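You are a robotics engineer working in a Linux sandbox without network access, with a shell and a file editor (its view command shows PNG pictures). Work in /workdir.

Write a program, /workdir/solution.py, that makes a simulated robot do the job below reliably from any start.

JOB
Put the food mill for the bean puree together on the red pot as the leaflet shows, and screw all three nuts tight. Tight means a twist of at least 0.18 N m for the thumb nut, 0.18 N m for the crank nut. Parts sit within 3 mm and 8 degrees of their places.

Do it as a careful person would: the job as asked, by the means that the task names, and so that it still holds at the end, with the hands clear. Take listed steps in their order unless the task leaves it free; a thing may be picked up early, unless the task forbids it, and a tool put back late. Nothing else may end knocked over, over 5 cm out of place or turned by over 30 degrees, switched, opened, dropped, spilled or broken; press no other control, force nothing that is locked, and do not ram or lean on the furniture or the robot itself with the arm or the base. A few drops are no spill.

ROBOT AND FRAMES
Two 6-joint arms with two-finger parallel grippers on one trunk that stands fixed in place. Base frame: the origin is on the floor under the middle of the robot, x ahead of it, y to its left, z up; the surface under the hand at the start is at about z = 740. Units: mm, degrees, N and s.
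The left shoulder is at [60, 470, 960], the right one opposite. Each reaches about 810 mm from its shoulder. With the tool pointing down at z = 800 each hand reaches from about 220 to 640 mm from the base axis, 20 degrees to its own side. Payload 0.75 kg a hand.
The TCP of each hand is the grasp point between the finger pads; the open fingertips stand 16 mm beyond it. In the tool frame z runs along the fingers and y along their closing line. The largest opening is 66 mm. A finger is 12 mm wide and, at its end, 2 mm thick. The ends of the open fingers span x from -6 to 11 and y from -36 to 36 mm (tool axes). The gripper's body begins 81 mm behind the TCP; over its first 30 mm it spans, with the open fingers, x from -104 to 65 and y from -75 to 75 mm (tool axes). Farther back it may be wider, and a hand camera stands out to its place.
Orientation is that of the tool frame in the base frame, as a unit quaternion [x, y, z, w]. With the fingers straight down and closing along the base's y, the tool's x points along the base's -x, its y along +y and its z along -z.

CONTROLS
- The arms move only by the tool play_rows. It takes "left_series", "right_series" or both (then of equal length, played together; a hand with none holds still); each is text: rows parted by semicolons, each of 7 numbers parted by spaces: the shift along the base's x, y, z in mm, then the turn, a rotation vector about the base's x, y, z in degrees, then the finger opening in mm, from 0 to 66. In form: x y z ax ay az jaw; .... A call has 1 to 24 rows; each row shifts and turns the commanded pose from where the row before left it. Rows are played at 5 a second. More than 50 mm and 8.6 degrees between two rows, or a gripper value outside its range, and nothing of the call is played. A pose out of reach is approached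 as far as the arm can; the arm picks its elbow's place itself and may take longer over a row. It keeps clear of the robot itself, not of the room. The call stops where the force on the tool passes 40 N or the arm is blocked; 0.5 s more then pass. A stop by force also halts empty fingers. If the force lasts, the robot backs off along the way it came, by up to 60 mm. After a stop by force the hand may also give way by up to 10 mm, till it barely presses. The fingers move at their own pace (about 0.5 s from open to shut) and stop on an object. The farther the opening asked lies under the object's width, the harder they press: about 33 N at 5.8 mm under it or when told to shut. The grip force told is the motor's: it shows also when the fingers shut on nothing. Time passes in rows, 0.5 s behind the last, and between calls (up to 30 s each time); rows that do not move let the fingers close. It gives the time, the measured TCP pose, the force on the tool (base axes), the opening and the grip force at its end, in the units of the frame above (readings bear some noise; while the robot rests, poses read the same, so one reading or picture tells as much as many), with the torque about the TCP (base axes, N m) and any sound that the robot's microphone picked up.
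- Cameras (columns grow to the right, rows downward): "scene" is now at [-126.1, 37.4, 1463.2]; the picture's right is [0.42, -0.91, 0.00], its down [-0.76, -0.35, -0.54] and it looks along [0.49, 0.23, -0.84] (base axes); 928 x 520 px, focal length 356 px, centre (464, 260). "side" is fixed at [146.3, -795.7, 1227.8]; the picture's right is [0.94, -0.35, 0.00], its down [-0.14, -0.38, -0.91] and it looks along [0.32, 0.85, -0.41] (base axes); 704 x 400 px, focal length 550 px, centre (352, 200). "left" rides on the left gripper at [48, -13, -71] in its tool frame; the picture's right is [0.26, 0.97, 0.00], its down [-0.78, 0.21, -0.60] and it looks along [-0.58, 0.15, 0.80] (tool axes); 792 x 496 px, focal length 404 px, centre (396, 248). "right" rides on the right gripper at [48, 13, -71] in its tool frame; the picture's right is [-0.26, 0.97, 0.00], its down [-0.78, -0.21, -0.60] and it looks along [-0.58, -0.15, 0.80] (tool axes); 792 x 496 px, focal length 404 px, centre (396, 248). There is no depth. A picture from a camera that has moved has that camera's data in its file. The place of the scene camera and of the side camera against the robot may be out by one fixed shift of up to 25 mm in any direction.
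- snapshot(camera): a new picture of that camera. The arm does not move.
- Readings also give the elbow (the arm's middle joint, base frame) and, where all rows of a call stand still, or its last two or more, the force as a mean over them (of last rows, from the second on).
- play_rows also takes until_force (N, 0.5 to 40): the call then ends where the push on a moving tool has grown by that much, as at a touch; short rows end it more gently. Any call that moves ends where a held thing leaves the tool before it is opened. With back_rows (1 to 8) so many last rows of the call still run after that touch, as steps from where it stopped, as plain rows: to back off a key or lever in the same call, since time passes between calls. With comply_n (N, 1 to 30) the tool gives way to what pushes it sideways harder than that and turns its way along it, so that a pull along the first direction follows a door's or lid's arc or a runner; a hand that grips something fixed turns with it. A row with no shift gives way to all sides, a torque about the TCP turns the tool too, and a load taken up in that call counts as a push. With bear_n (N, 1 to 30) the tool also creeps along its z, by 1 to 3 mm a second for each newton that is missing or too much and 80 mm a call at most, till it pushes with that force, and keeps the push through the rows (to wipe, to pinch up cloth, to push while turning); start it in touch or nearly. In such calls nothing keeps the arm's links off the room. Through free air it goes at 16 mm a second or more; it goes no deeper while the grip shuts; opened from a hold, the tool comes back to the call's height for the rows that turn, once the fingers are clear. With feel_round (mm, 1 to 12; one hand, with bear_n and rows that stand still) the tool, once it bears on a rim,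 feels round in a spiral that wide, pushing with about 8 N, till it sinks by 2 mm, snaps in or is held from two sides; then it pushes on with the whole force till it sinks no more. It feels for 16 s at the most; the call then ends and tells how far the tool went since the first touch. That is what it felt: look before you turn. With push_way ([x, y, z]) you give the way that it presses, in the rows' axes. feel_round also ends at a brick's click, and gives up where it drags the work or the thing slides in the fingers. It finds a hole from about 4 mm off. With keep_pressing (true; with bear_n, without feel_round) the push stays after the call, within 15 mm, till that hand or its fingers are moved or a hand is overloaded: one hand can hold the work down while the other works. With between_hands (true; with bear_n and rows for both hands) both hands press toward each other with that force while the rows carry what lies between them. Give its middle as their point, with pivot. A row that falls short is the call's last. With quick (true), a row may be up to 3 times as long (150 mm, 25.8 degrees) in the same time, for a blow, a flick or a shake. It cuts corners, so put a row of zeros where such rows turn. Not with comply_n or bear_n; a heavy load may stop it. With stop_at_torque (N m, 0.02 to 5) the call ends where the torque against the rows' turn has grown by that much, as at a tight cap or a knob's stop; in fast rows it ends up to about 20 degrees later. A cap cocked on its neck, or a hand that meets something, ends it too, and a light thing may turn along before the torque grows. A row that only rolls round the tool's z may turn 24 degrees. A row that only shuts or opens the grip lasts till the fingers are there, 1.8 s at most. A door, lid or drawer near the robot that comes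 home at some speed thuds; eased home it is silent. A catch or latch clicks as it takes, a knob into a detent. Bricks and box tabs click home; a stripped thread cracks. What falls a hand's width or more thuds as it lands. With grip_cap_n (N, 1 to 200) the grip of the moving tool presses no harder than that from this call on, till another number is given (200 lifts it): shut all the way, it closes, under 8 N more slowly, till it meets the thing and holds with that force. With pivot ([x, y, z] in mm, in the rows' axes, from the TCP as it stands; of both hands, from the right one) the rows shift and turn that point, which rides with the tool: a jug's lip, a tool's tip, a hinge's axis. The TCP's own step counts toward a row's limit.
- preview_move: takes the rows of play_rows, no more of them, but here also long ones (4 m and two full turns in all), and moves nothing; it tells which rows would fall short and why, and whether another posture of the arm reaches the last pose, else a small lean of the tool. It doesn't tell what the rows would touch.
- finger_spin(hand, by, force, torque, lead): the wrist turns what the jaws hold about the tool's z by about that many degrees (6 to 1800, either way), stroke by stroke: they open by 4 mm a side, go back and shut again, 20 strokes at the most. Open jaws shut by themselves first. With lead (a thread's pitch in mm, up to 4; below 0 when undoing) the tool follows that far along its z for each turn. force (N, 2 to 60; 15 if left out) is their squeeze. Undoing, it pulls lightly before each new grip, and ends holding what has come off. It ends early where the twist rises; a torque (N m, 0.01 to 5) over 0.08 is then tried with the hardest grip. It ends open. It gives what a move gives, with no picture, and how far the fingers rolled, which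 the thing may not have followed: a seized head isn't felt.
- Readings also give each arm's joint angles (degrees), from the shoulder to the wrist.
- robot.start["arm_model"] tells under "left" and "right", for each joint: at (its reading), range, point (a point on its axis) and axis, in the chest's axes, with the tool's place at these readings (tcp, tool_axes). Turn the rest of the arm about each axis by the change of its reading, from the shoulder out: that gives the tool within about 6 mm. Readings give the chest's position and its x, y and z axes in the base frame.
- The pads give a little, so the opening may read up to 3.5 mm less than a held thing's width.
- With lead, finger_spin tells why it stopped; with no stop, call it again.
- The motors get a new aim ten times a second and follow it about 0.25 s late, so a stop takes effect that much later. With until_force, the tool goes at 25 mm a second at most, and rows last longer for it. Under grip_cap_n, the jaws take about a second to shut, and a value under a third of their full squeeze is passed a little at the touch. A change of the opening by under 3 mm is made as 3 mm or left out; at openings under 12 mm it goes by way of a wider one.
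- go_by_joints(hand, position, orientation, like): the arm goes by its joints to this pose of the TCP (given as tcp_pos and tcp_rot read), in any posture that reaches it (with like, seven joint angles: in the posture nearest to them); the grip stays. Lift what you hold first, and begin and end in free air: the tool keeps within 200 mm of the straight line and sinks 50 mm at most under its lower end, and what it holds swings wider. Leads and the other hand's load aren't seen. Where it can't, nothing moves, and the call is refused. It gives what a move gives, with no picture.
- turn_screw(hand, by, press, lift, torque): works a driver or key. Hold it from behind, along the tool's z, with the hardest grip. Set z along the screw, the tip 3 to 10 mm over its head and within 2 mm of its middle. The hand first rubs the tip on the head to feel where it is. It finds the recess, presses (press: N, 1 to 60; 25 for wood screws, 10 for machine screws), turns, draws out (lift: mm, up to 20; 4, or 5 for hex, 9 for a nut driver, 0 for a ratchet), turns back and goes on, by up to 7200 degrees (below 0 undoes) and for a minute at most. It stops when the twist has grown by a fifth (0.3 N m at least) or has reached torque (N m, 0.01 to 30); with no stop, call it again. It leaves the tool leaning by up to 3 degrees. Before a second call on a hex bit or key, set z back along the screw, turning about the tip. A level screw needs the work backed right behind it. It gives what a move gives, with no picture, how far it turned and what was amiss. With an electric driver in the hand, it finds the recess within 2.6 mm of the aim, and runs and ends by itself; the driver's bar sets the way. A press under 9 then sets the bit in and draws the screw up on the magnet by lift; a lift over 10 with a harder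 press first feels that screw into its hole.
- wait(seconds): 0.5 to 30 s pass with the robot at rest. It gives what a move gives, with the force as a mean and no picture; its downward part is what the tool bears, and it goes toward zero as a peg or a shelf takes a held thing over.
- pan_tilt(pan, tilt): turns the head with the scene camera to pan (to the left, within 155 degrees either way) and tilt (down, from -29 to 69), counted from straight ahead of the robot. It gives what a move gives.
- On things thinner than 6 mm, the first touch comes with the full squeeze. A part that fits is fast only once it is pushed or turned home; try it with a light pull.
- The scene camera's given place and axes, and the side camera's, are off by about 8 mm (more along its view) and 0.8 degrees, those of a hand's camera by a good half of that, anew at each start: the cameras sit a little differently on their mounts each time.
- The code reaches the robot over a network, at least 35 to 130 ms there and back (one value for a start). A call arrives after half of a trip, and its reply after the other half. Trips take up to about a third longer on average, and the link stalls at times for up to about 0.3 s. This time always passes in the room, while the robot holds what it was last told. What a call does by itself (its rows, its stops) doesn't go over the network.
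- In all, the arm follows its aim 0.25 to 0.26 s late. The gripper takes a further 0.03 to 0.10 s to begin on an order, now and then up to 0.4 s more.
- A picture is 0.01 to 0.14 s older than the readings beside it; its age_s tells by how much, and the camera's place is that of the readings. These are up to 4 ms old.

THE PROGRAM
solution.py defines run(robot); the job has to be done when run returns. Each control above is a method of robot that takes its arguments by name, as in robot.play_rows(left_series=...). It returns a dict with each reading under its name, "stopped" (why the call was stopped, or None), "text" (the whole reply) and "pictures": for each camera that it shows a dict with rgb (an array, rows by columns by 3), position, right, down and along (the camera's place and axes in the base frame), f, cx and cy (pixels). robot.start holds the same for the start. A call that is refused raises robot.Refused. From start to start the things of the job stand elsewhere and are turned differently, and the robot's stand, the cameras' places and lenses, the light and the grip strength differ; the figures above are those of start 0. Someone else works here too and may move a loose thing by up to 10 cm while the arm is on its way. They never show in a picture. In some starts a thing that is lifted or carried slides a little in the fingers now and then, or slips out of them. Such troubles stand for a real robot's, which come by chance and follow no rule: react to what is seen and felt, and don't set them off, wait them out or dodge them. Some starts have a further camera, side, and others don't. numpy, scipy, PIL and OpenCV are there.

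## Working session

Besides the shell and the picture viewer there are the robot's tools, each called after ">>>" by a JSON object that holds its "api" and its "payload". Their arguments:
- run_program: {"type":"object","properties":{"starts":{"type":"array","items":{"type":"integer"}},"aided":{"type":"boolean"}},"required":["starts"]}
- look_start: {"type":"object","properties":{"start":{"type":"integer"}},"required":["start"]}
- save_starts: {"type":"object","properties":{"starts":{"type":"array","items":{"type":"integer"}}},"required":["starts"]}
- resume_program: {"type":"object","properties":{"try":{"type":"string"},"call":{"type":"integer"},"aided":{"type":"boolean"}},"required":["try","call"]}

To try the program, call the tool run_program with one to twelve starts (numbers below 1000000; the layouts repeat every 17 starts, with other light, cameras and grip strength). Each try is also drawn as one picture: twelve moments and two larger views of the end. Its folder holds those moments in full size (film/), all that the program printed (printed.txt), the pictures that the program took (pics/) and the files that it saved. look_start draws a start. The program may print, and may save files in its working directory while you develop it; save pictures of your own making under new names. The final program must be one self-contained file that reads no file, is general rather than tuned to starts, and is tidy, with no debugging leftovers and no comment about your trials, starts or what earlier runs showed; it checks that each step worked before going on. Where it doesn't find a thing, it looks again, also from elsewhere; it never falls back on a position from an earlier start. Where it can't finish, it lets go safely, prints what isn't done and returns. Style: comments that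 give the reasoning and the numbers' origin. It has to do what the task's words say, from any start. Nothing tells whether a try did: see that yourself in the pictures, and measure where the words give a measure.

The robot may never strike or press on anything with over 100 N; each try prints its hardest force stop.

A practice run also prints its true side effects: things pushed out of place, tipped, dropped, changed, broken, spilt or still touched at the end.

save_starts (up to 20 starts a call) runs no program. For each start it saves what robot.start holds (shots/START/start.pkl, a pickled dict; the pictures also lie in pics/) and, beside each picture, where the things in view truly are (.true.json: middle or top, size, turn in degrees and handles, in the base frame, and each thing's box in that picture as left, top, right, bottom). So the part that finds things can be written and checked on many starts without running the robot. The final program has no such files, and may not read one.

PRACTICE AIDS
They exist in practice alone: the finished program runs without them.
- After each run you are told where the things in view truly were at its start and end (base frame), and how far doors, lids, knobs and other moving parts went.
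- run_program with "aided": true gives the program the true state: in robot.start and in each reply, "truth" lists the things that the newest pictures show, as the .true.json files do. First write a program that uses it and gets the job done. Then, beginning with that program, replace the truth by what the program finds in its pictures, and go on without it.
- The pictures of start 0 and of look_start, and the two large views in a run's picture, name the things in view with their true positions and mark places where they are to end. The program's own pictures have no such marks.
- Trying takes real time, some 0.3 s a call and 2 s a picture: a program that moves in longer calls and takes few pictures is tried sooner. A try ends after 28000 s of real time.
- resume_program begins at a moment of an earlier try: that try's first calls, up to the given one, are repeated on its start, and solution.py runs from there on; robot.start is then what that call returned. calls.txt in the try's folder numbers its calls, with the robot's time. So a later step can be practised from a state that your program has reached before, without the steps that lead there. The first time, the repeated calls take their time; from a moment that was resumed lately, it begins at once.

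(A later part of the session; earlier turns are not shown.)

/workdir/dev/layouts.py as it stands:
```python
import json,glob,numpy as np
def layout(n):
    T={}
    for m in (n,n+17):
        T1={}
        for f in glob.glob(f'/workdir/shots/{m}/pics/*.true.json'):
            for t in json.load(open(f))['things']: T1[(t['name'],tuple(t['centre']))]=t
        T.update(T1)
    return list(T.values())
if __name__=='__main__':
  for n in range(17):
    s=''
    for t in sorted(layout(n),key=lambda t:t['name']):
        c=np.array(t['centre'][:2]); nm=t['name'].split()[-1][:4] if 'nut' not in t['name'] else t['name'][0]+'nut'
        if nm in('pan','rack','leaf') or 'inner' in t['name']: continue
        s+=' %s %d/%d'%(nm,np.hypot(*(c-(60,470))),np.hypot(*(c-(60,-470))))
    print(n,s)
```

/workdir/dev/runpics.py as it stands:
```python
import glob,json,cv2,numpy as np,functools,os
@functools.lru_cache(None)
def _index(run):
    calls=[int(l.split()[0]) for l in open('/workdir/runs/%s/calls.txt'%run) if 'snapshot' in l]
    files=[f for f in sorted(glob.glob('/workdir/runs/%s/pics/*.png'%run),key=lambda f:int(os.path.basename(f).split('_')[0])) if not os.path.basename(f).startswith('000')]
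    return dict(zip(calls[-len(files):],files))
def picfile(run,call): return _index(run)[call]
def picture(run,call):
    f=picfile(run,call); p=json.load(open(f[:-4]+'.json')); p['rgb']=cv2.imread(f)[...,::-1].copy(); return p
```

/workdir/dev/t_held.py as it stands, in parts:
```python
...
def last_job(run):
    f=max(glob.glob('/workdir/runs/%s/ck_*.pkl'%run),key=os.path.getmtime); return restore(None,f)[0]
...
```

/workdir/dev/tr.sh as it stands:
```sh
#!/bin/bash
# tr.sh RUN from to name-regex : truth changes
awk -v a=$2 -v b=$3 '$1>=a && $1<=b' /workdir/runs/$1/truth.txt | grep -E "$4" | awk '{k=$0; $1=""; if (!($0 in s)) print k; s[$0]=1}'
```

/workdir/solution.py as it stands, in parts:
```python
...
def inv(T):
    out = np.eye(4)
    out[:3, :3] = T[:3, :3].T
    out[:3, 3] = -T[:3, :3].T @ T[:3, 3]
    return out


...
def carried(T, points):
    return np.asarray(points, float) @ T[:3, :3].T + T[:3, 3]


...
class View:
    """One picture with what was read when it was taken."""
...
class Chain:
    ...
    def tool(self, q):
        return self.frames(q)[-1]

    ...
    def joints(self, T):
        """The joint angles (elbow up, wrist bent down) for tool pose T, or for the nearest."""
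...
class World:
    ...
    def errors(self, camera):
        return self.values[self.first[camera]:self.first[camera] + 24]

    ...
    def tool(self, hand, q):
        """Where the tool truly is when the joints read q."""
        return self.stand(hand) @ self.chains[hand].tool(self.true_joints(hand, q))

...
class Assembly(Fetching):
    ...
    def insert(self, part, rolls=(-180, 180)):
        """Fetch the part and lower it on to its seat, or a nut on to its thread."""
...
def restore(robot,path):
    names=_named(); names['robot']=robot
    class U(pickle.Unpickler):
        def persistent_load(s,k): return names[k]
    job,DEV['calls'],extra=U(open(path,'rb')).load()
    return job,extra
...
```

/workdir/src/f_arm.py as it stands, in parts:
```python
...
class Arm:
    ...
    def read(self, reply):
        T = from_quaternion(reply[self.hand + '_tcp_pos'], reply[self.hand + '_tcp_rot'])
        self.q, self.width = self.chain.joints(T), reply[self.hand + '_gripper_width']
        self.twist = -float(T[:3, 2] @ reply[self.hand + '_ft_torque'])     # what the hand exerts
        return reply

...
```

View /tmp/m.png

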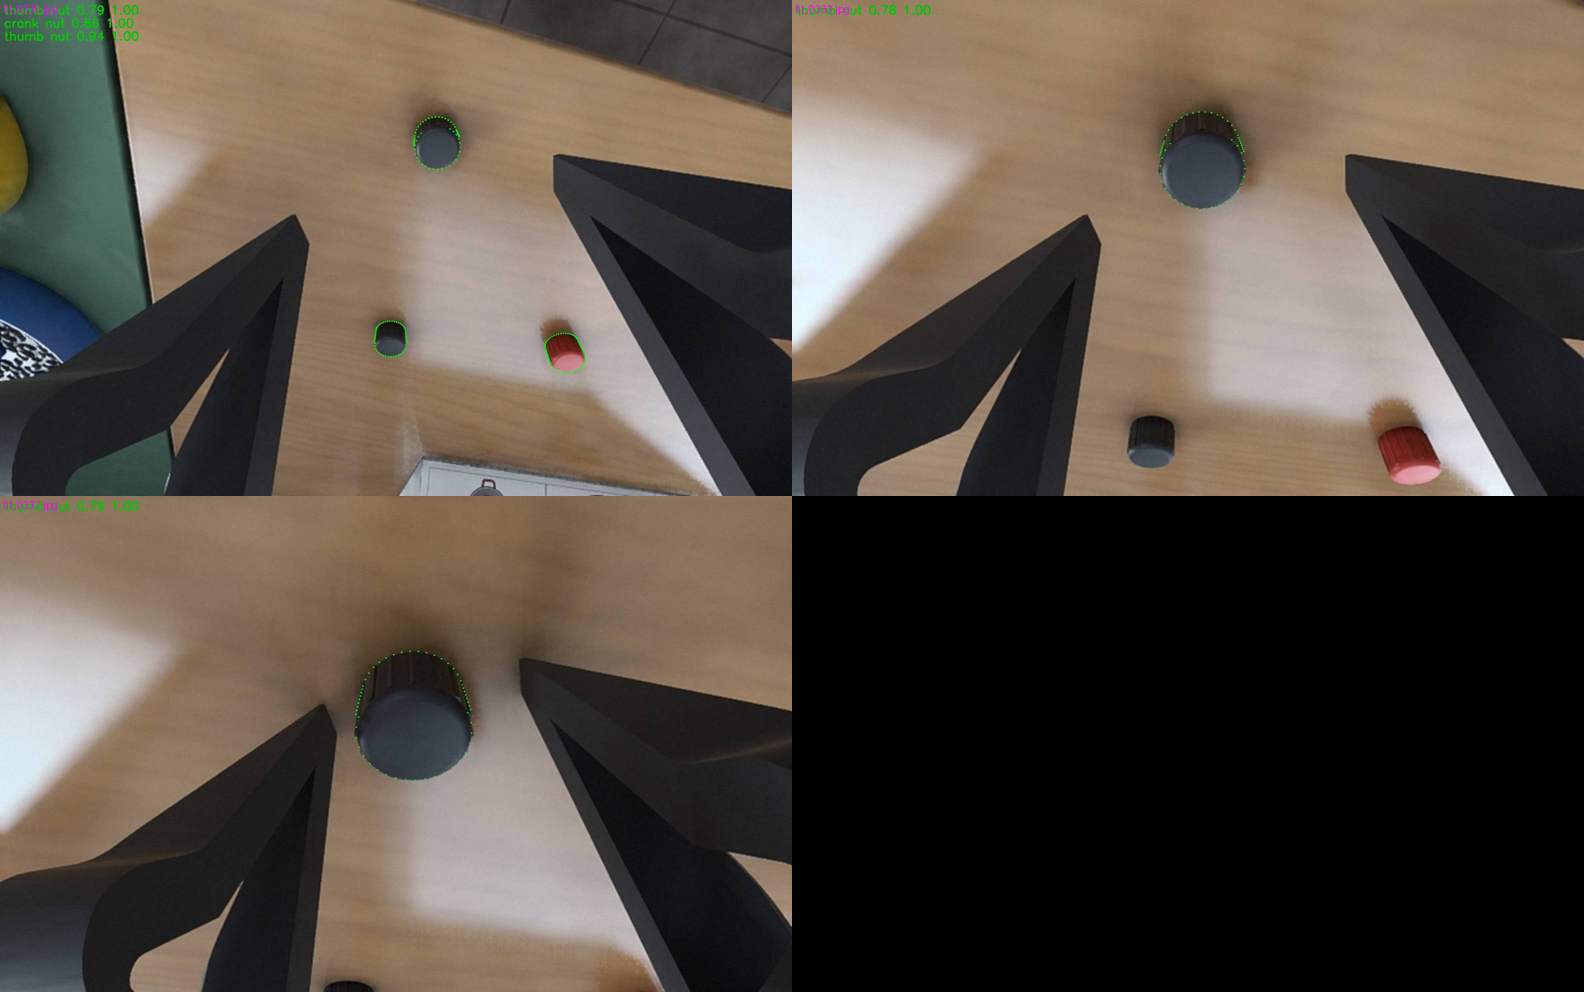

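```bash
cd /workdir; python - <<'E'
import sys,json,glob
sys.path.insert(0,'dev'); sys.path.insert(0,'.')
from runpics import *
from solution import *
def tool_at(run,c,job,h):
    p=json.load(open(picfile(run,c)[:-4]+'.json')); p['rgb']=np.zeros((8,8,3),np.uint8)
    T=View(h,p).given@inv(job.world.mounts[h]); q=job.world.chains[h].joints(T)
    return T,q
run='024_start38'
for ck in ('6_0','6_1','6_3'):
  job,_=restore(None,'runs/%s/ck_%s.pkl'%(run,ck))
  print(job.world.table,job.world.errors('right'))
  print([(t.part.name,t.place) for t in job.standing if 'nut' in t.part.name])
  for c in (330,333,337):
    T,q=tool_at(run,c,job,'right'); W=job.world.tool('right',q)
    print(run,c,'read',carried(T,(0,0,16.2)),'tips',carried(W,(0,0,16.2)),'z',W[:3,2].round(3),'q',q)
E
grep -n "plan.*right\|gripped" runs/024_start38/notes.txt | head -20
```

```text
739.6420796585617 [-1.44 -7.79  4.99 -0.06 -1.85  1.04  0.02 -1.39  0.36  1.62 -0.26  0.45  0.    0.11  0.03  0.    0.17  0.   -4.32 -3.96  0.51 -0.13 -0.05  0.  ]
[('crank nut', array([ 502.94, -114.74,  739.75])), ('thumb nut', array([ 527.12, -265.44,  739.64])), ('thumb nut', array([ 350.41, -282.14,  739.62]))]
024_start38 330 read [ 314.34 -309.97  891.56] tips [ 307.13 -309.56  897.12] z [-0.   -0.01 -1.  ] q [ 33.34  -1.99 123.    -1.85  60.53   3.06]
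024_start38 333 read [ 347.21 -282.52  779.32] tips [ 342.49 -282.29  786.27] z [ 0.01 -0.   -1.  ] q [ 33.94  18.87 121.02  -1.94  41.1    5.22]
024_start38 337 read [ 349.71 -281.95  739.54] tips [ 346.03 -281.84  746.74] z [ 0.01  0.   -1.  ] q [ 33.63  25.38 121.11  -1.82  34.23   3.95]
738.6890893011389 [-1.51 -7.89  4.91 -0.13 -1.81  1.09  0.12 -0.71 -1.32  1.46  0.26 -0.53  0.    0.59  0.21  0.    0.56  0.   -4.63 -8.    1.39  0.08  0.07  0.  ]
[('crank nut', array([ 502.38, -114.94,  738.7 ])), ('thumb nut', array([ 526.83, -265.89,  738.63])), ('thumb nut', array([ 351.27, -279.62,  735.73]))]
024_start38 330 read [ 314.34 -309.97  891.56] tips [ 312.55 -309.49  900.46] z [-0.   -0.01 -1.  ] q [ 33.34  -1.99 123.    -1.85  60.53   3.06]
024_start38 333 read [ 347.21 -282.52  779.32] tips [ 347.88 -281.34  787.11] z [ 0.01  0.   -1.  ] q [ 33.94  18.87 121.02  -1.94  41.1    5.22]
024_start38 337 read [ 349.71 -281.95  739.54] tips [ 351.35 -280.72  746.78] z [ 0.01  0.01 -1.  ] q [ 33.63  25.38 121.11  -1.82  34.23   3.95]
737.7863569010406 [-1.5  -7.88  4.9  -0.13 -1.81  1.09  0.18 -0.76 -0.66  1.36 -0.43 -0.49  0.    0.63  0.03  0.    0.66  0.   -4.68 -7.97  2.22  0.07  0.06  0.  ]
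[('crank nut', array([ 502.5 , -114.95,  737.81])), ('thumb nut', array([ 527.49, -265.86,  737.68])), ('thumb nut', array([ 349.66, -280.52,  734.87]))]
024_start38 330 read [ 314.34 -309.97  891.56] tips [ 311.88 -309.89  899.09] z [ 0.   -0.01 -1.  ] q [ 33.34  -1.99 123.    -1.85  60.53   3.06]
024_start38 333 read [ 347.21 -282.52  779.32] tips [ 346.43 -282.17  786.2 ] z [ 0.01  0.   -1.  ] q [ 33.94  18.87 121.02  -1.94  41.1    5.22]
024_start38 337 read [ 349.71 -281.95  739.54] tips [ 349.62 -281.68  746.1 ] z [ 0.01  0.01 -1.  ] q [ 33.63  25.38 121.11  -1.82  34.23   3.95]
15:[16 60s] gripped crank 24.1 [-0.5  -0.   -0.06]
20:[38 106s] gripped pot 5.2 [0.38 0.   0.61]
25:[66 166s] gripped mill bowl 55.1 [0.28 0.   1.23]
41:[89 208s] plan sieve disc ('right', 15, 10, 0, array([352., -88.]))
43:[99 225s] gripped sieve disc 11.0 [-4.61  0.   -7.46]
49:[124 279s] gripped sieve disc 10.7 [ 0.06 -0.   -0.86]
54:[145 320s] gripped sieve disc 10.7 [-0.5  -0.   -0.21]
69:[166 360s] plan paddle ('right', 75, 35, 0, array([380., -88.]))
71:[174 375s] gripped paddle 11.6 [-0.16 -0.   -0.41]
77:[195 429s] gripped paddle 12.2 [ 0.31 -0.    0.11]
82:[216 472s] gripped paddle 12.2 [-0.44 -0.    0.34]
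100:[248 538s] gripped spacer bush 22.9 [-0.67 -0.   -0.44]
105:[269 582s] gripped spacer bush 22.9 [ 0.07 -0.   -0.72]
123:[299 637s] gripped bridge bar 25.8 [ 1.   -0.   -0.83]
146:[330 700s] plan thumb nut ('right', 30, 0, 0, array([310., -32.]))
151:[350 734s] plan thumb nut ('right', 30, 0, 0, array([310., -32.]))
155:[369 766s] plan thumb nut ('right', 30, 0, 0, array([296., -32.]))
159:[388 798s] plan thumb nut ('right', 30, 0, 0, array([310., -32.]))
163:[407 830s] plan thumb nut ('right', 30, 0, 0, array([310., -32.]))
167:[424 859s] plan thumb nut ('right', 30, 0, 0, array([310., -32.]))
```

```bash
cd /workdir; cat dev/lib.py; cat dev/sim.py | head -12; cat > dev/t_mount.py <<'E'
exec(open('/workdir/dev/t_held.py').read().split("if __name__")[0])
for run in sys.argv[1:]:
    job=last_job(run); w=job.world
    for h in ('left','right'):
        print(run[4:],h[0],'mount',w.errors(h)[:6].round(1),'zero',w.errors(h)[6:12].round(1),'fits',[round(f.support,2) for f in job.fingers[h].fits], 'table %.1f'%w.table if h=='left' else '')
E
python dev/t_mount.py $(ls runs | grep "^02[34]")
```

```text
import glob,os,pickle,json,sys
_src=os.path.join(os.path.dirname(os.path.abspath(__file__)),'..','src')
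for _f in sorted(glob.glob(_src+'/[a-y]_*.py')): exec(compile(open(_f).read(),_f,'exec'))
np.set_printoptions(suppress=True,linewidth=200,precision=2)
def overlay(view,items,scale=2,crop=None,pad=25):
    """items: (shape,T,others,color)"""
    im=cv2.resize(view.rgb[...,::-1],None,fx=scale,fy=scale,interpolation=cv2.INTER_CUBIC); allp=[]
    for it in items:
        o=Outline(view,it[0],it[1],it[2] if len(it)>2 else ())
        for p in o.pixels: cv2.circle(im,tuple(np.rint(((p+.5)*scale-.5)*16).astype(int)),16,it[3] if len(it)>3 else (0,255,0),-1,cv2.LINE_AA,4)
        allp.append(o.pixels)
    allp=np.vstack(allp) if allp else []
    if crop and len(allp):
        lo=np.maximum((allp.min(0)-pad)*scale,0).astype(int); hi=((allp.max(0)+pad)*scale).astype(int); im=im[lo[1]:hi[1],lo[0]:hi[0]]
    return im
def sheet(ims,path,cols=3,w=620,h=420,labels=None):
    W=np.zeros((h*((len(ims)+cols-1)//cols),w*cols,3),np.uint8)
    for k,im in enumerate(ims):
        s=min(w/im.shape[1],h/im.shape[0]); im=cv2.resize(im,(int(im.shape[1]*s),int(im.shape[0]*s)),interpolation=cv2.INTER_AREA if s<1 else cv2.INTER_CUBIC)
        if labels: cv2.putText(im,str(labels[k]),(3,14),0,.5,(255,0,255),1)
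        W[k//cols*h:k//cols*h+im.shape[0],k%cols*w:k%cols*w+im.shape[1]]=im
    cv2.imwrite(path,W)
exec(open('/workdir/dev/lib.py').read().replace("os.path.dirname(os.path.abspath(__file__))","'/workdir/dev'"))
sys.path.insert(0,'/workdir/dev')
from layouts import layout
NAMES={'enamel pot':POT,'mill bowl':BOWL,'sieve disc':SIEVE,'mill paddle':PADDLE,'spacer bush':BUSH,'bridge bar':BAR,'crank':CRANK,'thumb nut':THUMB_NUT,'crank nut':CRANK_NUT}
def truth_pose(t):
    p=NAMES[t['name']]; c=np.array(t['centre'],float); c[2]=t['foot_top_z'][0]
    if p is CRANK: c-=33*heading(t['yaw'])
    return upright(c,t['yaw'])
def layout_things(n):
    out=[]
    for t in layout(n):
        if t['name'] in NAMES and not any(p is NAMES[t['name']] and norm((T-truth_pose(t))[:2,3])<10 for p,T in out): out.append((NAMES[t['name']],truth_pose(t)))
start0 l mount [ 5.3 -1.4 -5.8 -0.4 -0.2  0.1] zero [ 0.5 -0.4  0.1 -1.1  0.1 -0.6] fits [0.97, 0.98, 0.97, 0.94, 0.83, 0.93] table 740.4
start0 r mount [ 1.4  3.   4.1 -0.1 -0.1 -0.3] zero [-0.5  0.6 -0.7  1.4  2.5  1.3] fits [0.97, 0.99, 0.97, 0.96, 0.98, 0.98] 
start10 l mount [-2.1  3.3 -2.9 -0.2  0.6 -0.2] zero [-0.4 -0.2 -0.1  1.7  0.1 -1.3] fits [0.97, 0.98, 0.98, 0.97, 0.98, 0.96] table 740.4
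start10 r mount [-1.  -0.3 -0.5 -0.5 -0.   0.1] zero [ 0.2 -0.3  0.8 -1.1  0.2 -2.3] fits [0.99, 0.96, 0.91, 0.97, 0.99] 
start12 l mount [-0.3  5.8  7.3 -0.  -0.3  0. ] zero [-1.  -0.2 -0.1  4.3  0.1 -3.1] fits [0.96, 0.98, 0.94, 0.94, 0.91, 0.92] table 741.1
start12 r mount [ 1.2 -2.2 -0.9 -0.3 -0.2 -0.2] zero [ 0.5 -0.2  0.8 -2.3 -1.1 -1.5] fits [0.97, 0.97, 0.95, 0.94] 
start8 l mount [ 4.1  3.7  2.7  0.  -0.2 -0.3] zero [-1.4 -0.1  0.2  2.4  1.4  2.3] fits [0.94, 0.88, 0.97, 0.91, 0.94, 0.93] table 741.6
start8 r mount [-0.9 -7.1  0.7 -0.1 -0.3  0.5] zero [ 0.4 -0.1  0.1  0.   0.1  0.2] fits [0.98, 0.98, 0.97, 0.99] 
start35 l mount [-0.2 -2.4  1.5 -0.2  0.2 -0. ] zero [-0.1 -0.2  0.1 -1.3 -0.1 -0.6] fits [0.98, 0.95, 0.93, 0.79, 0.96, 0.95] table 741.7
start35 r mount [ 1.6  2.3 -1.7  0.2  0.1 -0.5] zero [ 0.3  0.3 -0.6  0.4 -1.2 -1.1] fits [0.82, 0.84, 0.88, 0.96, 0.96, 0.98] 
start36 l mount [-1.6  3.2 -5.   0.1  0.2  0.4] zero [ 1.8  0.5 -0.5 -4.7  0.2 -0.4] fits [0.97, 0.92, 0.95, 0.97, 0.91, 0.92] table 741.3
start36 r mount [ 0.7 -1.2  6.8 -0.3  0.   0.2] zero [-0.7 -0.1  0.3  2.   1.2 -0.6] fits [0.95, 0.99, 0.96, 0.96] 
start37 l mount [ 1.   4.6  2.3  0.2  0.4 -0.3] zero [-1.1 -0.7 -0.1  2.2  1.8 -1. ] fits [0.93, 0.97, 0.95, 0.96, 0.96, 0.95] table 741.2
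start37 r mount [-0.9  3.8 -8.6 -0.4 -0.2  0. ] zero [ 0.5  0.1  0.1 -0.5 -0.2 -1. ] fits [0.97, 0.98, 0.97, 0.96, 0.99, 0.98] 
start38 l mount [-4.1  2.1  8.9 -0.2  0.1  0.2] zero [-0.4  0.5 -0.3  0.7 -0.1 -0.8] fits [0.94, 0.95, 0.97, 0.94, 0.97, 0.95] table 737.5
start38 r mount [-1.5 -7.9  4.9 -0.1 -1.8  1.1] zero [ 0.2 -0.8 -0.5  1.3 -0.6 -0.4] fits [0.8, 0.83, 0.82, 0.78, 0.82, 0.81] 
start39 l mount [ 0.4  1.8  4.7  0.1  0.  -0. ] zero [-0.1 -0.   0.7 -1.8  0.1 -2.4] fits [0.98, 0.92, 0.98, 0.97, 0.97, 0.93] table 740.5
start39 r mount [ 2.8  1.2  7.1 -0.1 -0.1  0.4] zero [ 0.2  0.   0.1  2.2 -1.8 -5.2] fits [0.98, 0.98, 0.96, 0.96, 0.97, 0.98] 
start40 l mount [ 3.1 -2.1 -2.5 -0.1  0.1  0. ] zero [ 0.8  0.1 -0.2 -1.5 -2.7  1.3] fits [0.97, 0.98, 0.97, 0.96, 0.94, 0.95] table 741.2
start40 r mount [0.  0.  7.2 0.1 0.1 0.4] zero [-1.9 -0.2 -0.1  4.9 -0.4 -0.6] fits [0.95, 0.96, 0.95, 0.98, 0.92, 0.98] 
start41 l mount [ -2.4   0.9 -10.   -0.1   0.1  -0.2] zero [ 0.3  0.3 -0.1 -1.  -0.   0.4] fits [0.98, 0.97, 0.97, 0.95, 0.95, 0.91] table 741.0
start41 r mount [-0.7  5.5 -0.8 -0.4  0.1  0.3] zero [ 0.9 -0.1  0.1 -2.3 -0.   0.5] fits [0.95, 0.97, 0.97, 0.98, 0.95, 0.96] 
start43 l mount [ 0.1  0.1  3.4 -0.1  0.3  0.1] zero [-0.1 -0.2  0.6  0.1  0.4 -1.3] fits [0.98, 0.98, 0.97, 0.93, 0.93, 0.96] table 739.4
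start43 r mount [ 1.9  4.6 11.9  0.2  0.1 -0.3] zero [ 0.2 -0.  -0.1 -0.5  0.8 -1.9] fits [0.94, 0.97, 0.89, 0.91] 
start45 l mount [-3.2  2.8  6.7 -0.2 -0.2  0.1] zero [-1.2  0.2 -0.5  2.9  1.4  0.3] fits [0.96, 0.98, 0.97, 0.97, 0.94, 0.96] table 738.9
start45 r mount [-2.8 -1.7 -0.5 -0.5 -0.2  0.5] zero [ 1.2 -0.3  0.8 -2.6 -2.1  1. ] fits [0.98, 0.99] 
start47 l mount [-3.   1.2  5.  -0.4  0.3 -0.4] zero [ 0.7 -0.6  0.8 -3.5  2.3  0.6] fits [0.95, 0.98, 0.94, 0.97, 0.95, 0.91] table 739.7
start47 r mount [ 1.4 -0.7 -4.2 -0.1 -0.  -0.1] zero [ 0.3  0.4 -0.3 -1.4  1.3  1. ] fits [0.98, 0.99] 
start48 l mount [ 3.6  0.9 11.1  0.7 -0.3 -0.3] zero [-0.1  0.1  0.2 -0.1  0.7  1.7] fits [0.96, 0.98, 0.97, 0.97, 0.98, 0.95] table 739.2
start48 r mount [-3.6  1.2  4.4  0.3  0.2  0.1] zero [-0.3  0.1 -0.1  0.3  1.7 -2. ] fits [0.99, 0.99] 
start49 l mount [ 1.7  5.5  0.7 -0.1  0.2 -0.4] zero [-0.2 -0.2  0.1  1.1  0.1  0.7] fits [0.97, 0.94, 0.88, 0.94, 0.89, 0.88] table 741.4
start49 r mount [ 2.3 -0.9 -3.2 -0.5 -0.5 -0.3] zero [ 0.5  0.3 -0.6 -1.6  1.8 -4.1] fits [0.98, 0.99, 0.98, 0.98, 0.99, 0.97] 
```

```bash
cd /workdir/runs; for s in 35 47; do echo $s; grep -E "site|blocker|plan|TROUBLE|dragged|found" 024_start$s/notes.txt | cut -c1-170 | awk '{k=$0; sub(/^\[[^]]*\]/,""); if ($0!=p) print k; p=$0}' | head -44; done; cat ../dev/sim.py | tail -14
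```

```text
35
[4 10s] found pot worth 0.28 [385.83 272.63 739.89] 88.19 None
[4 10s] found leaflet worth 0.43 [689.37 181.82 740.02] -78.82 None
[4 10s] found mill bowl worth 0.25 [486.83 649.91 740.06] 87.75 None
[4 10s] found paddle worth 0.42 [381.82  94.17 740.03] -79.19 None
[4 10s] found sieve disc worth 0.39 [ 652.87 -137.06  740.1 ] -0.0 None
[4 10s] found bridge bar worth 0.49 [292.6  509.01 740.15] 57.78 None
[4 10s] found crank worth 0.38 [248.61  76.55 740.25] 98.43 None
[4 10s] found spacer bush worth 0.29 [422.61  -5.15 740.29] 0.0 None
[4 10s] found crank nut worth 0.49 [ 529.51 -141.25  740.26] -0.0 None
[4 10s] found thumb nut worth 0.53 [260.18   2.97 740.25] 0.0 None
[4 10s] found thumb nut worth 0.52 [409.49 -84.56 740.21] -0.0 None
[6 34s] site pot at [385.71 274.7 ] 88.26 to [304. 264.] 88.26 []
[18 86s] dragged [-1.02  0.81 -0.07  0.25 -0.43  0.22]
[24 98s] site pot at [308.26 262.49] 84.97 to [308.26 262.49] 84.97 ['crank']
[24 98s] blocker crank
[26 108s] plan crank ('right', 30, 44, 0, array([292., -77.]))
[31 120s] site pot at [309.66 262.69] 84.93 to [309.66 262.69] 84.93 ['crank']
[31 120s] blocker crank
[34 131s] plan crank ('left', 0, 28, 8, array([485., 174.]))
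[38 145s] site pot at [310.63 263.6 ] 85.18 to [310.63 263.6 ] 85.18 ['crank']
[38 145s] blocker crank
[40 156s] plan crank ('left', 180, -28, -8, array([441., 424.]))
[57 195s] site pot at [311.49 263.92] 85.18 to [311.49 263.92] 85.18 ['crank']
[57 195s] blocker crank
[60 206s] plan crank ('right', 30, 48, 0, array([303., -61.]))
[84 251s] site pot at [310.25 263.11] 85.1 to [310.25 263.11] 85.1 []
[88 260s] plan mill bowl ('left', 270, 0, 0, False)
[121 316s] plan sieve disc ('right', 30, 35, 0, array([534.,  -4.]))
[145 370s] plan sieve disc ('left', 300, 28, 0, array([464., 402.]))
[169 422s] plan sieve disc ('left', 330, 0, 0, False)
[199 473s] plan paddle ('left', 60, 0, 0, False)
[228 533s] plan spacer bush ('left', 300, 10, 0, array([506., 388.]))
[249 578s] plan spacer bush ('left', 15, 0, 0, False)
[280 631s] plan bridge bar ('left', 0, 0, 0, False)
[313 690s] plan thumb nut ('left', 0, 0, 0, False)
[412 903s] plan thumb nut ('left', 105, -20, 0, array([464., 360.]))
[432 972s] plan thumb nut ('left', 345, 0, 0, False)
[538 1179s] plan crank ('left', 0, 0, 0, False)
[573 1243s] plan crank nut ('right', 30, 0, 0, array([296.,  10.]))
[594 1286s] plan crank nut ('left', 300, 0, 0, False)
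[602 1301s] found crank nut worth 0.41 [281.87 108.57 741.73] 0.0 [297.46  10.02 741.73]
[602 1301s] TROUBLE no way is found to take up the crank nut
47
[4 10s] found pot worth 0.32 [544.85 223.39 739.97] 90.98 None
[4 10s] found leaflet worth 0.3 [833.09 123.58 740.29] -91.59 None
[4 10s] found mill bowl worth 0.31 [572.91 516.53 740.4 ] 91.29 None
[4 10s] found paddle worth 0.28 [570.68  17.27 740.47] 44.44 None
[4 10s] found sieve disc worth 0.48 [ 578.91 -158.04  740.53] 0.02 None
[4 10s] found bridge bar worth 0.54 [338.67 549.33 740.63] 81.33 None
[4 10s] found crank worth 0.45 [367.27  96.79 740.63] 166.94 None
[4 10s] found spacer bush worth 0.45 [324.2  -46.62 740.72] 0.0 None
[4 10s] found crank nut worth 0.42 [ 442.4  -157.14  740.68] -0.0 None
[4 10s] found thumb nut worth 0.56 [353.04 172.06 740.67] 0.0 None
[4 10s] found thumb nut worth 0.54 [ 341.08 -212.5   740.59] -0.0 None
[6 34s] site pot at [537.96 216.31] 91.19 to [472. 204.] 76.19 []
[20 69s] dragged [-5.46 -3.13  1.07  0.15  0.66  1.12]
[26 81s] site pot at [461.84 203.07] 80.17 to [461.84 203.07] 80.17 ['thumb nut']
[26 81s] blocker thumb nut
[30 93s] plan mill bowl ('left', 270, 0, 0, False)
[64 154s] plan sieve disc ('right', 30, 10, 0, array([436., -60.]))
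[87 202s] plan sieve disc ('left', 285, 20, 0, array([590., 444.]))
[109 248s] plan sieve disc ('left', 285, 0, 0, False)
[140 305s] plan paddle ('left', 270, 28, 0, array([576., 444.]))
[162 351s] plan paddle ('left', 0, 0, 0, False)
[194 412s] plan spacer bush ('left', 300, 0, 0, False)
[202 428s] found spacer bush worth 0.52 [382.26 -68.28 742.29] -0.0 [323.29 -49.05 742.28]
[205 448s] plan spacer bush ('left', 300, 20, 0, array([576., 444.]))
[227 504s] plan spacer bush ('left', 300, 0, 0, False)
[257 556s] plan bridge bar ('left', 0, 0, 0, False)
[302 647s] blocker crank
[305 657s] plan crank ('left', 120, 0, 0, array([376., 485.]))
[324 694s] TROUBLE no way is found to take up the thumb nut
def leaflet(n): return ([t for t in layout(n) if t['name']=='leaflet']+[dict(centre=[2000,0,0],yaw=0)])[0]
S=0.42
def px(p): return (int((760-p[1])*S),int((860-p[0])*S))
def plot(n,things,extra=()):
    im=np.full((int(860*S),int(1250*S),3),255,np.uint8)
    cv2.line(im,px((186,760)),px((186,-500)),(0,0,0),1)
    cv2.circle(im,px((60,470)),int(572*S),(255,150,150),1); cv2.circle(im,px((60,-470)),int(585*S),(150,150,255),1); cv2.circle(im,px((60,-470)),int(700*S),(200,200,255),1)
    L=leaflet(n); P=carried(upright(L['centre'],L['yaw']),[(-210,-96,0),(210,-96,0),(210,96,0),(-210,96,0)]); cv2.polylines(im,[np.array([px(p) for p in P])],True,(0,150,150),1)
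    for col,lst in (((0,0,0),things),((0,160,0),extra)):
      for p,T in lst:
        for r in bodies_at(p,T): cv2.circle(im,px(r),int(r[3]*S),(0,0,255) if p in(POT,CRANK_NUT) and col==(0,0,0) else col,1)
        cv2.putText(im,p.name.split()[-1][:3] if p is not THUMB_NUT else 'tn',px(T[:3,3]+(0,-14,0)),0,.35,(200,0,200),1)
    cv2.putText(im,str(n),(5,20),0,.7,(0,0,0),2)
    return im
```

```bash
cd /workdir/runs; for r in 02[0-4]_*; do echo "== $r: $(grep -c TROUBLE $r/notes.txt) troubles"; grep -E "found .*\] [-0-9.]+ \[|TROUBLE|bowl askew|crank askew|not seen on|refuted" $r/notes.txt | cut -c1-150 | sed 's/; the commanded.*//; s/the left arm was stopped: stopped in//; s/the right arm was stopped: stopped in//' | awk '{k=$0; sub(/^\[[^]]*\]/,""); if (substr($0,1,30)!=p) print k; p=substr($0,1,30)}' | head -8; done 2>/dev/null | awk '/== 023|== 024/{f=1} f'
```

```text
== 023_start0: 1 troubles
[501 1121s] bowl askew -3.47
[605 1334s] TROUBLE the crank nut does not go on to its seat
[761 1607s] crank askew -2.33
[770 1627s] crank askew -1.41
== 023_start10: 1 troubles
[140 306s] found paddle worth 0.31 [588.06 -29.22 738.49] 110.21 [ 583.23 -100.95  738.5 ]
[180 407s] TROUBLE  row 9 (left hand): the held thing left the tool
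[502 1099s] bowl askew 0.76
[735 1617s] crank askew -3.39
[744 1639s] crank askew 0.66
== 023_start12: 0 troubles
[14 69s] found pot worth 0.31 [532.09 249.13 740.01] 88.31 [528.01 179.6  740.  ]
[482 1101s] bowl askew -1.41
[689 1501s] crank askew -2.84
[698 1522s] crank askew -3.1
== 023_start8: 0 troubles
[145 357s] found sieve disc worth 0.53 [ 428.08 -157.52  739.81] -0.02 [423.37 -97.86 739.8 ]
[536 1157s] bowl askew 0.98
[755 1572s] crank askew -5.41
[764 1594s] crank askew -1.29
== 024_start35: 6 troubles
[517 1145s] bowl askew -2.98
[533 1166s] bowl askew 1.55
[602 1301s] found crank nut worth 0.41 [281.87 108.57 741.73] 0.0 [297.46  10.02 741.73]
[602 1301s] TROUBLE no way is found to take up the crank nut
== 024_start36: 1 troubles
[213 517s] TROUBLE  row 8 (left hand): the held thing left the tool
[569 1290s] bowl askew -4.23
[585 1312s] bowl askew -2.81
[601 1333s] bowl askew -0.09
[798 1727s] crank askew -5.57
[806 1747s] crank askew 0.5
== 024_start37: 1 troubles
[116 245s] found paddle worth 0.29 [560.1  -37.06 739.42] -121.78 [550.21 -36.41 739.41]
[482 986s] bowl askew -1.92
[671 1348s] crank askew -3.81
[681 1371s] TROUBLE the crank nut is not where it was
== 024_start38: 6 troubles
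[340 718s] TROUBLE  row 4 (right hand): the force on the tool passed its limit at 40 N (the readings are from aft
[414 844s] TROUBLE  row 7 (right hand): the force on the tool passed its limit at 44 N (the readings are from aft
[433 876s] TROUBLE  row 4 (right hand): the force on the tool passed its limit at 44 N (the readings are from aft
== 024_start39: 0 troubles
[618 1354s] bowl askew 0.53
[876 1843s] crank askew -7.2
[884 1862s] crank askew -0.82
== 024_start40: 7 troubles
[282 576s] TROUBLE the bridge bar does not go on to its seat
[497 1020s] TROUBLE the thumb nut is not seen on its thread
[506 1035s] not seen on its seat thumb nut
[528 1078s] found thumb nut worth 0.31 [487.02 390.87 741.26] 0.0 [488.4  399.63 741.39]
[603 1210s] TROUBLE the thumb nut could not be taken up
[752 1467s] refuted thumb nut [484.62 396.59 741.23]
[759 1484s] found thumb nut worth 0.32 [484.48 393.88 741.24] -0.0 [473.91 386.33 741.24]
[791 1541s] TROUBLE the thumb nut could not be taken up
== 024_start41: 8 troubles
[72 188s] TROUBLE  row 6 (right hand): the held thing left the tool
[342 736s] TROUBLE the bridge bar does not go on to its seat
[543 1149s] TROUBLE the thumb nut is not seen on its thread
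== 024_start43: 3 troubles
[105 246s] TROUBLE the sieve disc is not seen lying on its seat
[211 494s] TROUBLE  row 10 (left hand): the held thing left the tool
[220 512s] found paddle worth 0.49 [543.29 399.81 737.51] -40.68 [537.66 396.62 737.42]
[497 1088s] bowl askew -2.36
[514 1166s] TROUBLE  row 9 (left hand): the held thing left the tool
[521 1176s] bowl askew -2.36
[682 1476s] crank askew -3.97
[691 1497s] crank askew -2.79
== 024_start45: 6 troubles
[358 779s] TROUBLE the thumb nut is not seen on its thread
[418 897s] TROUBLE the thumb nut does not go on to its seat
[423 906s] TROUBLE  row 7 (left hand): the force on the tool passed its limit at 40 N (the readings are from after
== 024_start47: 6 troubles
[202 428s] found spacer bush worth 0.52 [382.26 -68.28 742.29] -0.0 [323.29 -49.05 742.28]
[324 694s] TROUBLE no way is found to take up the thumb nut
== 024_start48: 6 troubles
[372 793s] TROUBLE  row 1 (left hand): the held thing left the tool
[398 836s] TROUBLE  row 9 (left hand): the held thing left the tool
[407 850s] refuted thumb nut [541.42 409.14 739.58]
[411 859s] refuted thumb nut [510.7  427.1  739.58]
[451 937s] TROUBLE the bridge bar is not where it was
[466 969s] not seen on its seat thumb nut
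[482 996s] TROUBLE  row 8 (left hand): the held thing left the tool
[490 1011s] not seen on its seat thumb nut
== 024_start49: 0 troubles
[116 246s] found paddle worth 0.48 [ 528.7  -122.11  739.35] -28.0 [ 521.58 -116.32  739.29]
[458 961s] bowl askew -3.77
[475 984s] bowl askew -2.86
[493 1010s] bowl askew -3.11
[732 1469s] crank askew -5.54
[740 1488s] crank askew -2.74
[756 1530s] crank askew -1.7
```

```bash
cd /workdir/runs; show(){ awk -v a=$2 -v b=$3 '{c=substr($1,2)+0} c>=a && c<=b' $1/notes.txt | grep -v "in hand was\|seen \[" | cut -c1-120; }; echo 40; show 024_start40 255 282 | head -16; ../dev/tr.sh 024_start40 254 268 "bowl|bar|paddle"; echo 41; show 024_start41 315 342 | head -12;  ../dev/tr.sh 024_start41 312 326 "bowl|bar|paddle"; echo 0; show 023_start0 578 605 | head -14; ../dev/tr.sh 023_start0 580 592 "crank|paddle"; echo 43; show 024_start43 94 115;  awk '$1>=105 && $1<=115' 024_start43/fits.txt | grep -v scene; ../dev/tr.sh 024_start43 100 115 "sieve|bowl"
```

```text
40
[255 510s] pushed to 15 [-0.44  0.73 17.08  0.33 -0.18 -0.09]
[256 513s] pushed to -3.0 [-0.73  1.07 10.39  0.99 -0.07  0.01]
[257 516s] pushed to -3.0 [-0.58  1.32 10.32  0.97  0.17  0.01]
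[258 520s] pushed to -3.0 [-0.55  1.38 10.2   1.31  0.4   0.21]
[263 528s] lined up [-0.32 -0.38 27.82 -0.4  -0.42  0.3 ]
[264 530s] pushed to 15 [-0.54  0.72 15.4   0.11 -0.37 -0.01]
[265 533s] pushed to -3.0 [-0.73  1.5  10.42  0.87 -0.29 -0.03]
[266 537s] pushed to -3.0 [-0.77  1.51 10.4   0.98  0.27 -0.16]
[267 541s] pushed to -3.0 [-0.8   1.6  10.27  0.77  0.34  0.06]
[270 544s] lined up [ 0.48 -0.4  28.76 -0.1  -0.11 -0.33]
[271 547s] pushed to 15 [-0.04 -0.16 15.24 -0.21 -0.08 -0.13]
[272 550s] pushed to -3.0 [-2.06  1.62 10.63  0.72  0.41  0.06]
[273 554s] pushed to -3.0 [-1.18  1.75 10.35  0.94  0.33 -0.05]
[274 558s] pushed to -3.0 [-0.71  1.66 10.15  1.    0.18 -0.05]
[278 563s] lined up [ 0.64 -0.19 25.6  -0.19 -0.11  0.04]
[279 565s] pushed to 15 [-0.44  0.78 16.45  0.1   0.03  0.01]
254 mill bowl [459.0, 139.0, 817.0] yaw -140.0 tilt 0 [767.0, 867.0]
254 mill paddle [458.0, 140.0, 825.0] yaw -140.0 tilt 0 [773.0, 877.0]
254 bridge bar [459.0, 138.0, 876.0] yaw -140.0 tilt 0 [871.0, 882.0]
255 bridge bar [459.0, 138.0, 868.0] yaw -140.0 tilt 1 [861.0, 875.0]
256 bridge bar [459.0, 138.0, 861.0] yaw -140.0 tilt 1 [854.0, 868.0]
257 mill bowl [459.0, 138.0, 817.0] yaw -140.0 tilt 0 [767.0, 867.0]
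257 bridge bar [459.0, 137.0, 861.0] yaw -140.0 tilt 1 [853.0, 869.0]
258 bridge bar [459.0, 137.0, 861.0] yaw -140.0 tilt 2 [852.0, 870.0]
259 bridge bar [459.0, 138.0, 880.0] yaw -140.0 tilt 1 [872.0, 888.0]
261 bridge bar [457.0, 137.0, 877.0] yaw -140.0 tilt 0 [872.0, 883.0]
262 bridge bar [460.0, 138.0, 877.0] yaw -140.0 tilt 0 [872.0, 883.0]
263 bridge bar [459.0, 138.0, 878.0] yaw -140.0 tilt 1 [872.0, 884.0]
264 bridge bar [459.0, 138.0, 866.0] yaw -140.0 tilt 0 [860.0, 871.0]
265 mill paddle [459.0, 140.0, 825.0] yaw -140.0 tilt 0 [773.0, 878.0]
265 bridge bar [460.0, 138.0, 861.0] yaw -140.0 tilt 1 [856.0, 866.0]
266 bridge bar [460.0, 137.0, 861.0] yaw -140.0 tilt 1 [854.0, 868.0]
268 mill paddle [459.0, 140.0, 825.0] yaw -140.0 tilt 0 [773.0, 877.0]
268 bridge bar [460.0, 137.0, 879.0] yaw -140.0 tilt 1 [872.0, 885.0]
41
[315 674s] pushed to -3.0 [ 2.94  1.82  8.95  1.16 -1.17  0.13]
[320 682s] lined up [ 0.11  0.33 27.23  0.24 -0.22  0.12]
[321 685s] pushed to 15 [-1.16 -1.1  15.31 -0.41 -0.04 -0.18]
[322 688s] pushed to -3.0 [ 1.31  1.01  9.68  0.37 -1.04 -0.1 ]
[323 692s] pushed to -3.0 [ 2.34  1.51  9.09  0.69 -1.06 -0.01]
[324 695s] pushed to -3.0 [ 2.58  1.63  8.79  0.76 -1.15  0.16]
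[329 703s] lined up [-0.52  0.46 26.26 -0.58 -0.08  0.48]
[330 705s] pushed to 15 [-0.68 -0.17 12.91 -0.07  0.22 -0.01]
[331 708s] pushed to -3.0 [ 2.08  1.68  9.17  0.89 -0.78 -0.23]
[332 712s] pushed to -3.0 [ 2.25  1.72  8.97  1.04 -0.95 -0.07]
[333 716s] pushed to -3.0 [ 2.44  1.51  8.57  1.03 -0.95  0.09]
[338 723s] lined up [ 0.39  0.78 29.68  0.22 -0.02  0.38]
312 mill bowl [405.0, 159.0, 817.0] yaw -88.0 tilt 0 [767.0, 867.0]
312 mill paddle [405.0, 161.0, 825.0] yaw -89.0 tilt 0 [773.0, 877.0]
312 bridge bar [405.0, 159.0, 864.0] yaw -89.0 tilt 0 [859.0, 870.0]
313 mill paddle [406.0, 161.0, 825.0] yaw -89.0 tilt 1 [772.0, 878.0]
313 bridge bar [406.0, 158.0, 860.0] yaw -88.0 tilt 4 [846.0, 875.0]
314 mill bowl [406.0, 159.0, 817.0] yaw -88.0 tilt 0 [767.0, 867.0]
314 mill paddle [407.0, 160.0, 825.0] yaw -89.0 tilt 0 [773.0, 878.0]
314 bridge bar [407.0, 157.0, 860.0] yaw -89.0 tilt 5 [845.0, 876.0]
315 bridge bar [407.0, 157.0, 860.0] yaw -88.0 tilt 5 [845.0, 876.0]
316 mill bowl [406.0, 160.0, 817.0] yaw -88.0 tilt 0 [767.0, 867.0]
316 mill paddle [407.0, 161.0, 825.0] yaw -89.0 tilt 0 [773.0, 877.0]
316 bridge bar [405.0, 160.0, 877.0] yaw -89.0 tilt 6 [860.0, 895.0]
318 bridge bar [404.0, 160.0, 878.0] yaw -88.0 tilt 1 [871.0, 884.0]
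319 bridge bar [405.0, 160.0, 878.0] yaw -88.0 tilt 1 [872.0, 884.0]
320 bridge bar [406.0, 160.0, 878.0] yaw -88.0 tilt 0 [873.0, 883.0]
321 bridge bar [405.0, 161.0, 866.0] yaw -89.0 tilt 1 [861.0, 871.0]
322 mill paddle [408.0, 160.0, 826.0] yaw -88.0 tilt 2 [771.0, 881.0]
322 bridge bar [407.0, 159.0, 861.0] yaw -88.0 tilt 2 [854.0, 868.0]
323 mill paddle [409.0, 159.0, 826.0] yaw -88.0 tilt 2 [771.0, 880.0]
323 bridge bar [407.0, 158.0, 861.0] yaw -88.0 tilt 3 [855.0, 867.0]
324 mill paddle [408.0, 159.0, 826.0] yaw -88.0 tilt 2 [771.0, 880.0]
324 bridge bar [407.0, 158.0, 861.0] yaw -88.0 tilt 3 [854.0, 868.0]
325 mill paddle [407.0, 159.0, 825.0] yaw -88.0 tilt 0 [773.0, 877.0]
325 bridge bar [405.0, 161.0, 882.0] yaw -88.0 tilt 2 [876.0, 888.0]
0
[578 1268s]   moved crank nut 0.53 0.9 [ 1.48  1.08  1.41 -0.51 -6.05  0.19]
[581 1274s] lined up [ 0.84 -0.4  18.03 -0.08  0.09 -0.11]
[582 1277s] pushed to 3.3 [ 1.41  1.74  8.55  0.55  0.08 -0.35]
[583 1281s] pushed to 3.3 [ 1.64  1.53  8.75  0.71 -0.11 -0.12]
[584 1284s] pushed to 3.3 [ 1.76  1.41  8.64  0.62 -0.32 -0.19]
[587 1288s] lined up [-0.08  0.39 18.21 -0.4   0.07 -0.07]
[588 1291s] pushed to 3.3 [ 0.09  2.64  8.32  0.27 -0.09  0.02]
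[589 1295s] pushed to 3.3 [ 0.62  2.97  8.43  0.58  0.03 -0.07]
[590 1299s] pushed to 3.3 [ 0.8   3.11  8.43  0.68 -0.   -0.13]
[592 1300s]   moved crank nut 0.69 0.77 [-1.47 -0.34 -0.96  3.13  6.75 -0.33]
[595 1308s] lined up [-0.02  1.21 18.52  0.07 -0.17  0.02]
[596 1310s] pushed to 3.3 [ 0.16  0.91  8.23  0.05 -0.54 -0.  ]
[597 1314s] pushed to 3.3 [ 0.06  0.64  8.44  0.13 -0.07 -0.17]
[598 1318s] pushed to 3.3 [ 0.05  0.79  8.43  0.33 -0.16  0.01]
580 mill paddle [444.0, 182.0, 825.0] yaw -106.0 tilt 0 [773.0, 877.0]
580 crank [435.0, 150.0, 879.0] yaw -106.0 tilt 1 [855.0, 902.0]
580 crank nut [445.0, 185.0, 891.0] yaw 180.0 tilt 4 [879.0, 904.0]
581 crank nut [443.0, 184.0, 891.0] yaw 179.0 tilt 4 [879.0, 904.0]
582 mill paddle [443.0, 182.0, 826.0] yaw -107.0 tilt 2 [771.0, 880.0]
582 crank [434.0, 150.0, 879.0] yaw -106.0 tilt 1 [855.0, 903.0]
582 crank nut [445.0, 182.0, 882.0] yaw 179.0 tilt 2 [871.0, 894.0]
583 crank nut [444.0, 182.0, 882.0] yaw 179.0 tilt 2 [871.0, 894.0]
584 mill paddle [443.0, 182.0, 826.0] yaw -107.0 tilt 1 [771.0, 880.0]
584 crank nut [444.0, 182.0, 882.0] yaw 179.0 tilt 1 [871.0, 894.0]
585 mill paddle [443.0, 183.0, 825.0] yaw -106.0 tilt 0 [773.0, 877.0]
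585 crank [434.0, 151.0, 879.0] yaw -105.0 tilt 1 [855.0, 902.0]
585 crank nut [443.0, 185.0, 890.0] yaw 179.0 tilt 2 [878.0, 901.0]
587 crank nut [443.0, 185.0, 892.0] yaw 179.0 tilt 2 [880.0, 903.0]
588 mill paddle [443.0, 183.0, 825.0] yaw -106.0 tilt 1 [771.0, 880.0]
588 crank [435.0, 151.0, 879.0] yaw -106.0 tilt 1 [855.0, 903.0]
588 crank nut [445.0, 184.0, 882.0] yaw 179.0 tilt 1 [871.0, 894.0]
589 mill paddle [443.0, 183.0, 825.0] yaw -106.0 tilt 1 [772.0, 879.0]
589 crank nut [445.0, 183.0, 882.0] yaw 179.0 tilt 1 [871.0, 893.0]
590 crank nut [444.0, 183.0, 882.0] yaw 179.0 tilt 1 [871.0, 893.0]
591 mill paddle [444.0, 183.0, 825.0] yaw -106.0 tilt 0 [773.0, 878.0]
591 crank [435.0, 151.0, 879.0] yaw -106.0 tilt 1 [855.0, 902.0]
591 crank nut [444.0, 183.0, 892.0] yaw 179.0 tilt 1 [881.0, 903.0]
43
[99 236s] lined up [-0.3   0.46 13.99 -0.03 -0.37  0.23]
[100 239s] pushed to -3.0 [-0.07  0.43 -0.11  0.01 -0.22  0.23]
[101 239s] inserted [-0.21  0.35  0.12  0.22 -0.07  0.23]
[105 246s] placed sieve disc [0.63 2.88 4.56] 0.73 -0.0
[105 246s] TROUBLE the sieve disc is not seen lying on its seat
[113 260s] placed sieve disc [-0.46  2.44  4.25] 1.02 -0.0
[113 260s] === checkpoint 2_1 call 113 cpu 59
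105 left pot  -- sup 0.00 shown 0.00 [0. 0. 0. 0. 0. 0.]
105 left mill bowl  OK sup 0.80 shown 0.62 [-0.12 -0.95  0.05 -0.24 -0.17 -0.1 ]
105 left sieve disc  OK sup 0.90 shown 1.00 [-1.94 -1.73  4.14  0.9  -0.36 -0.03]
113 left pot  OK sup 0.71 shown 0.17 [-0.86  0.11  0.03  0.19  0.56  0.28]
113 left mill bowl  OK sup 0.75 shown 0.72 [ 0.41  0.45 -0.1  -0.01 -0.16 -0.02]
113 left sieve disc  OK sup 0.85 shown 1.00 [ 0.81 -0.83 -0.49 -0.04 -0.21  0.01]
100 mill bowl [425.0, 217.0, 817.0] yaw -79.0 tilt 0 [767.0, 867.0]
100 sieve disc [425.0, 218.0, 779.0] yaw 170.0 tilt 0 [770.0, 789.0]
```

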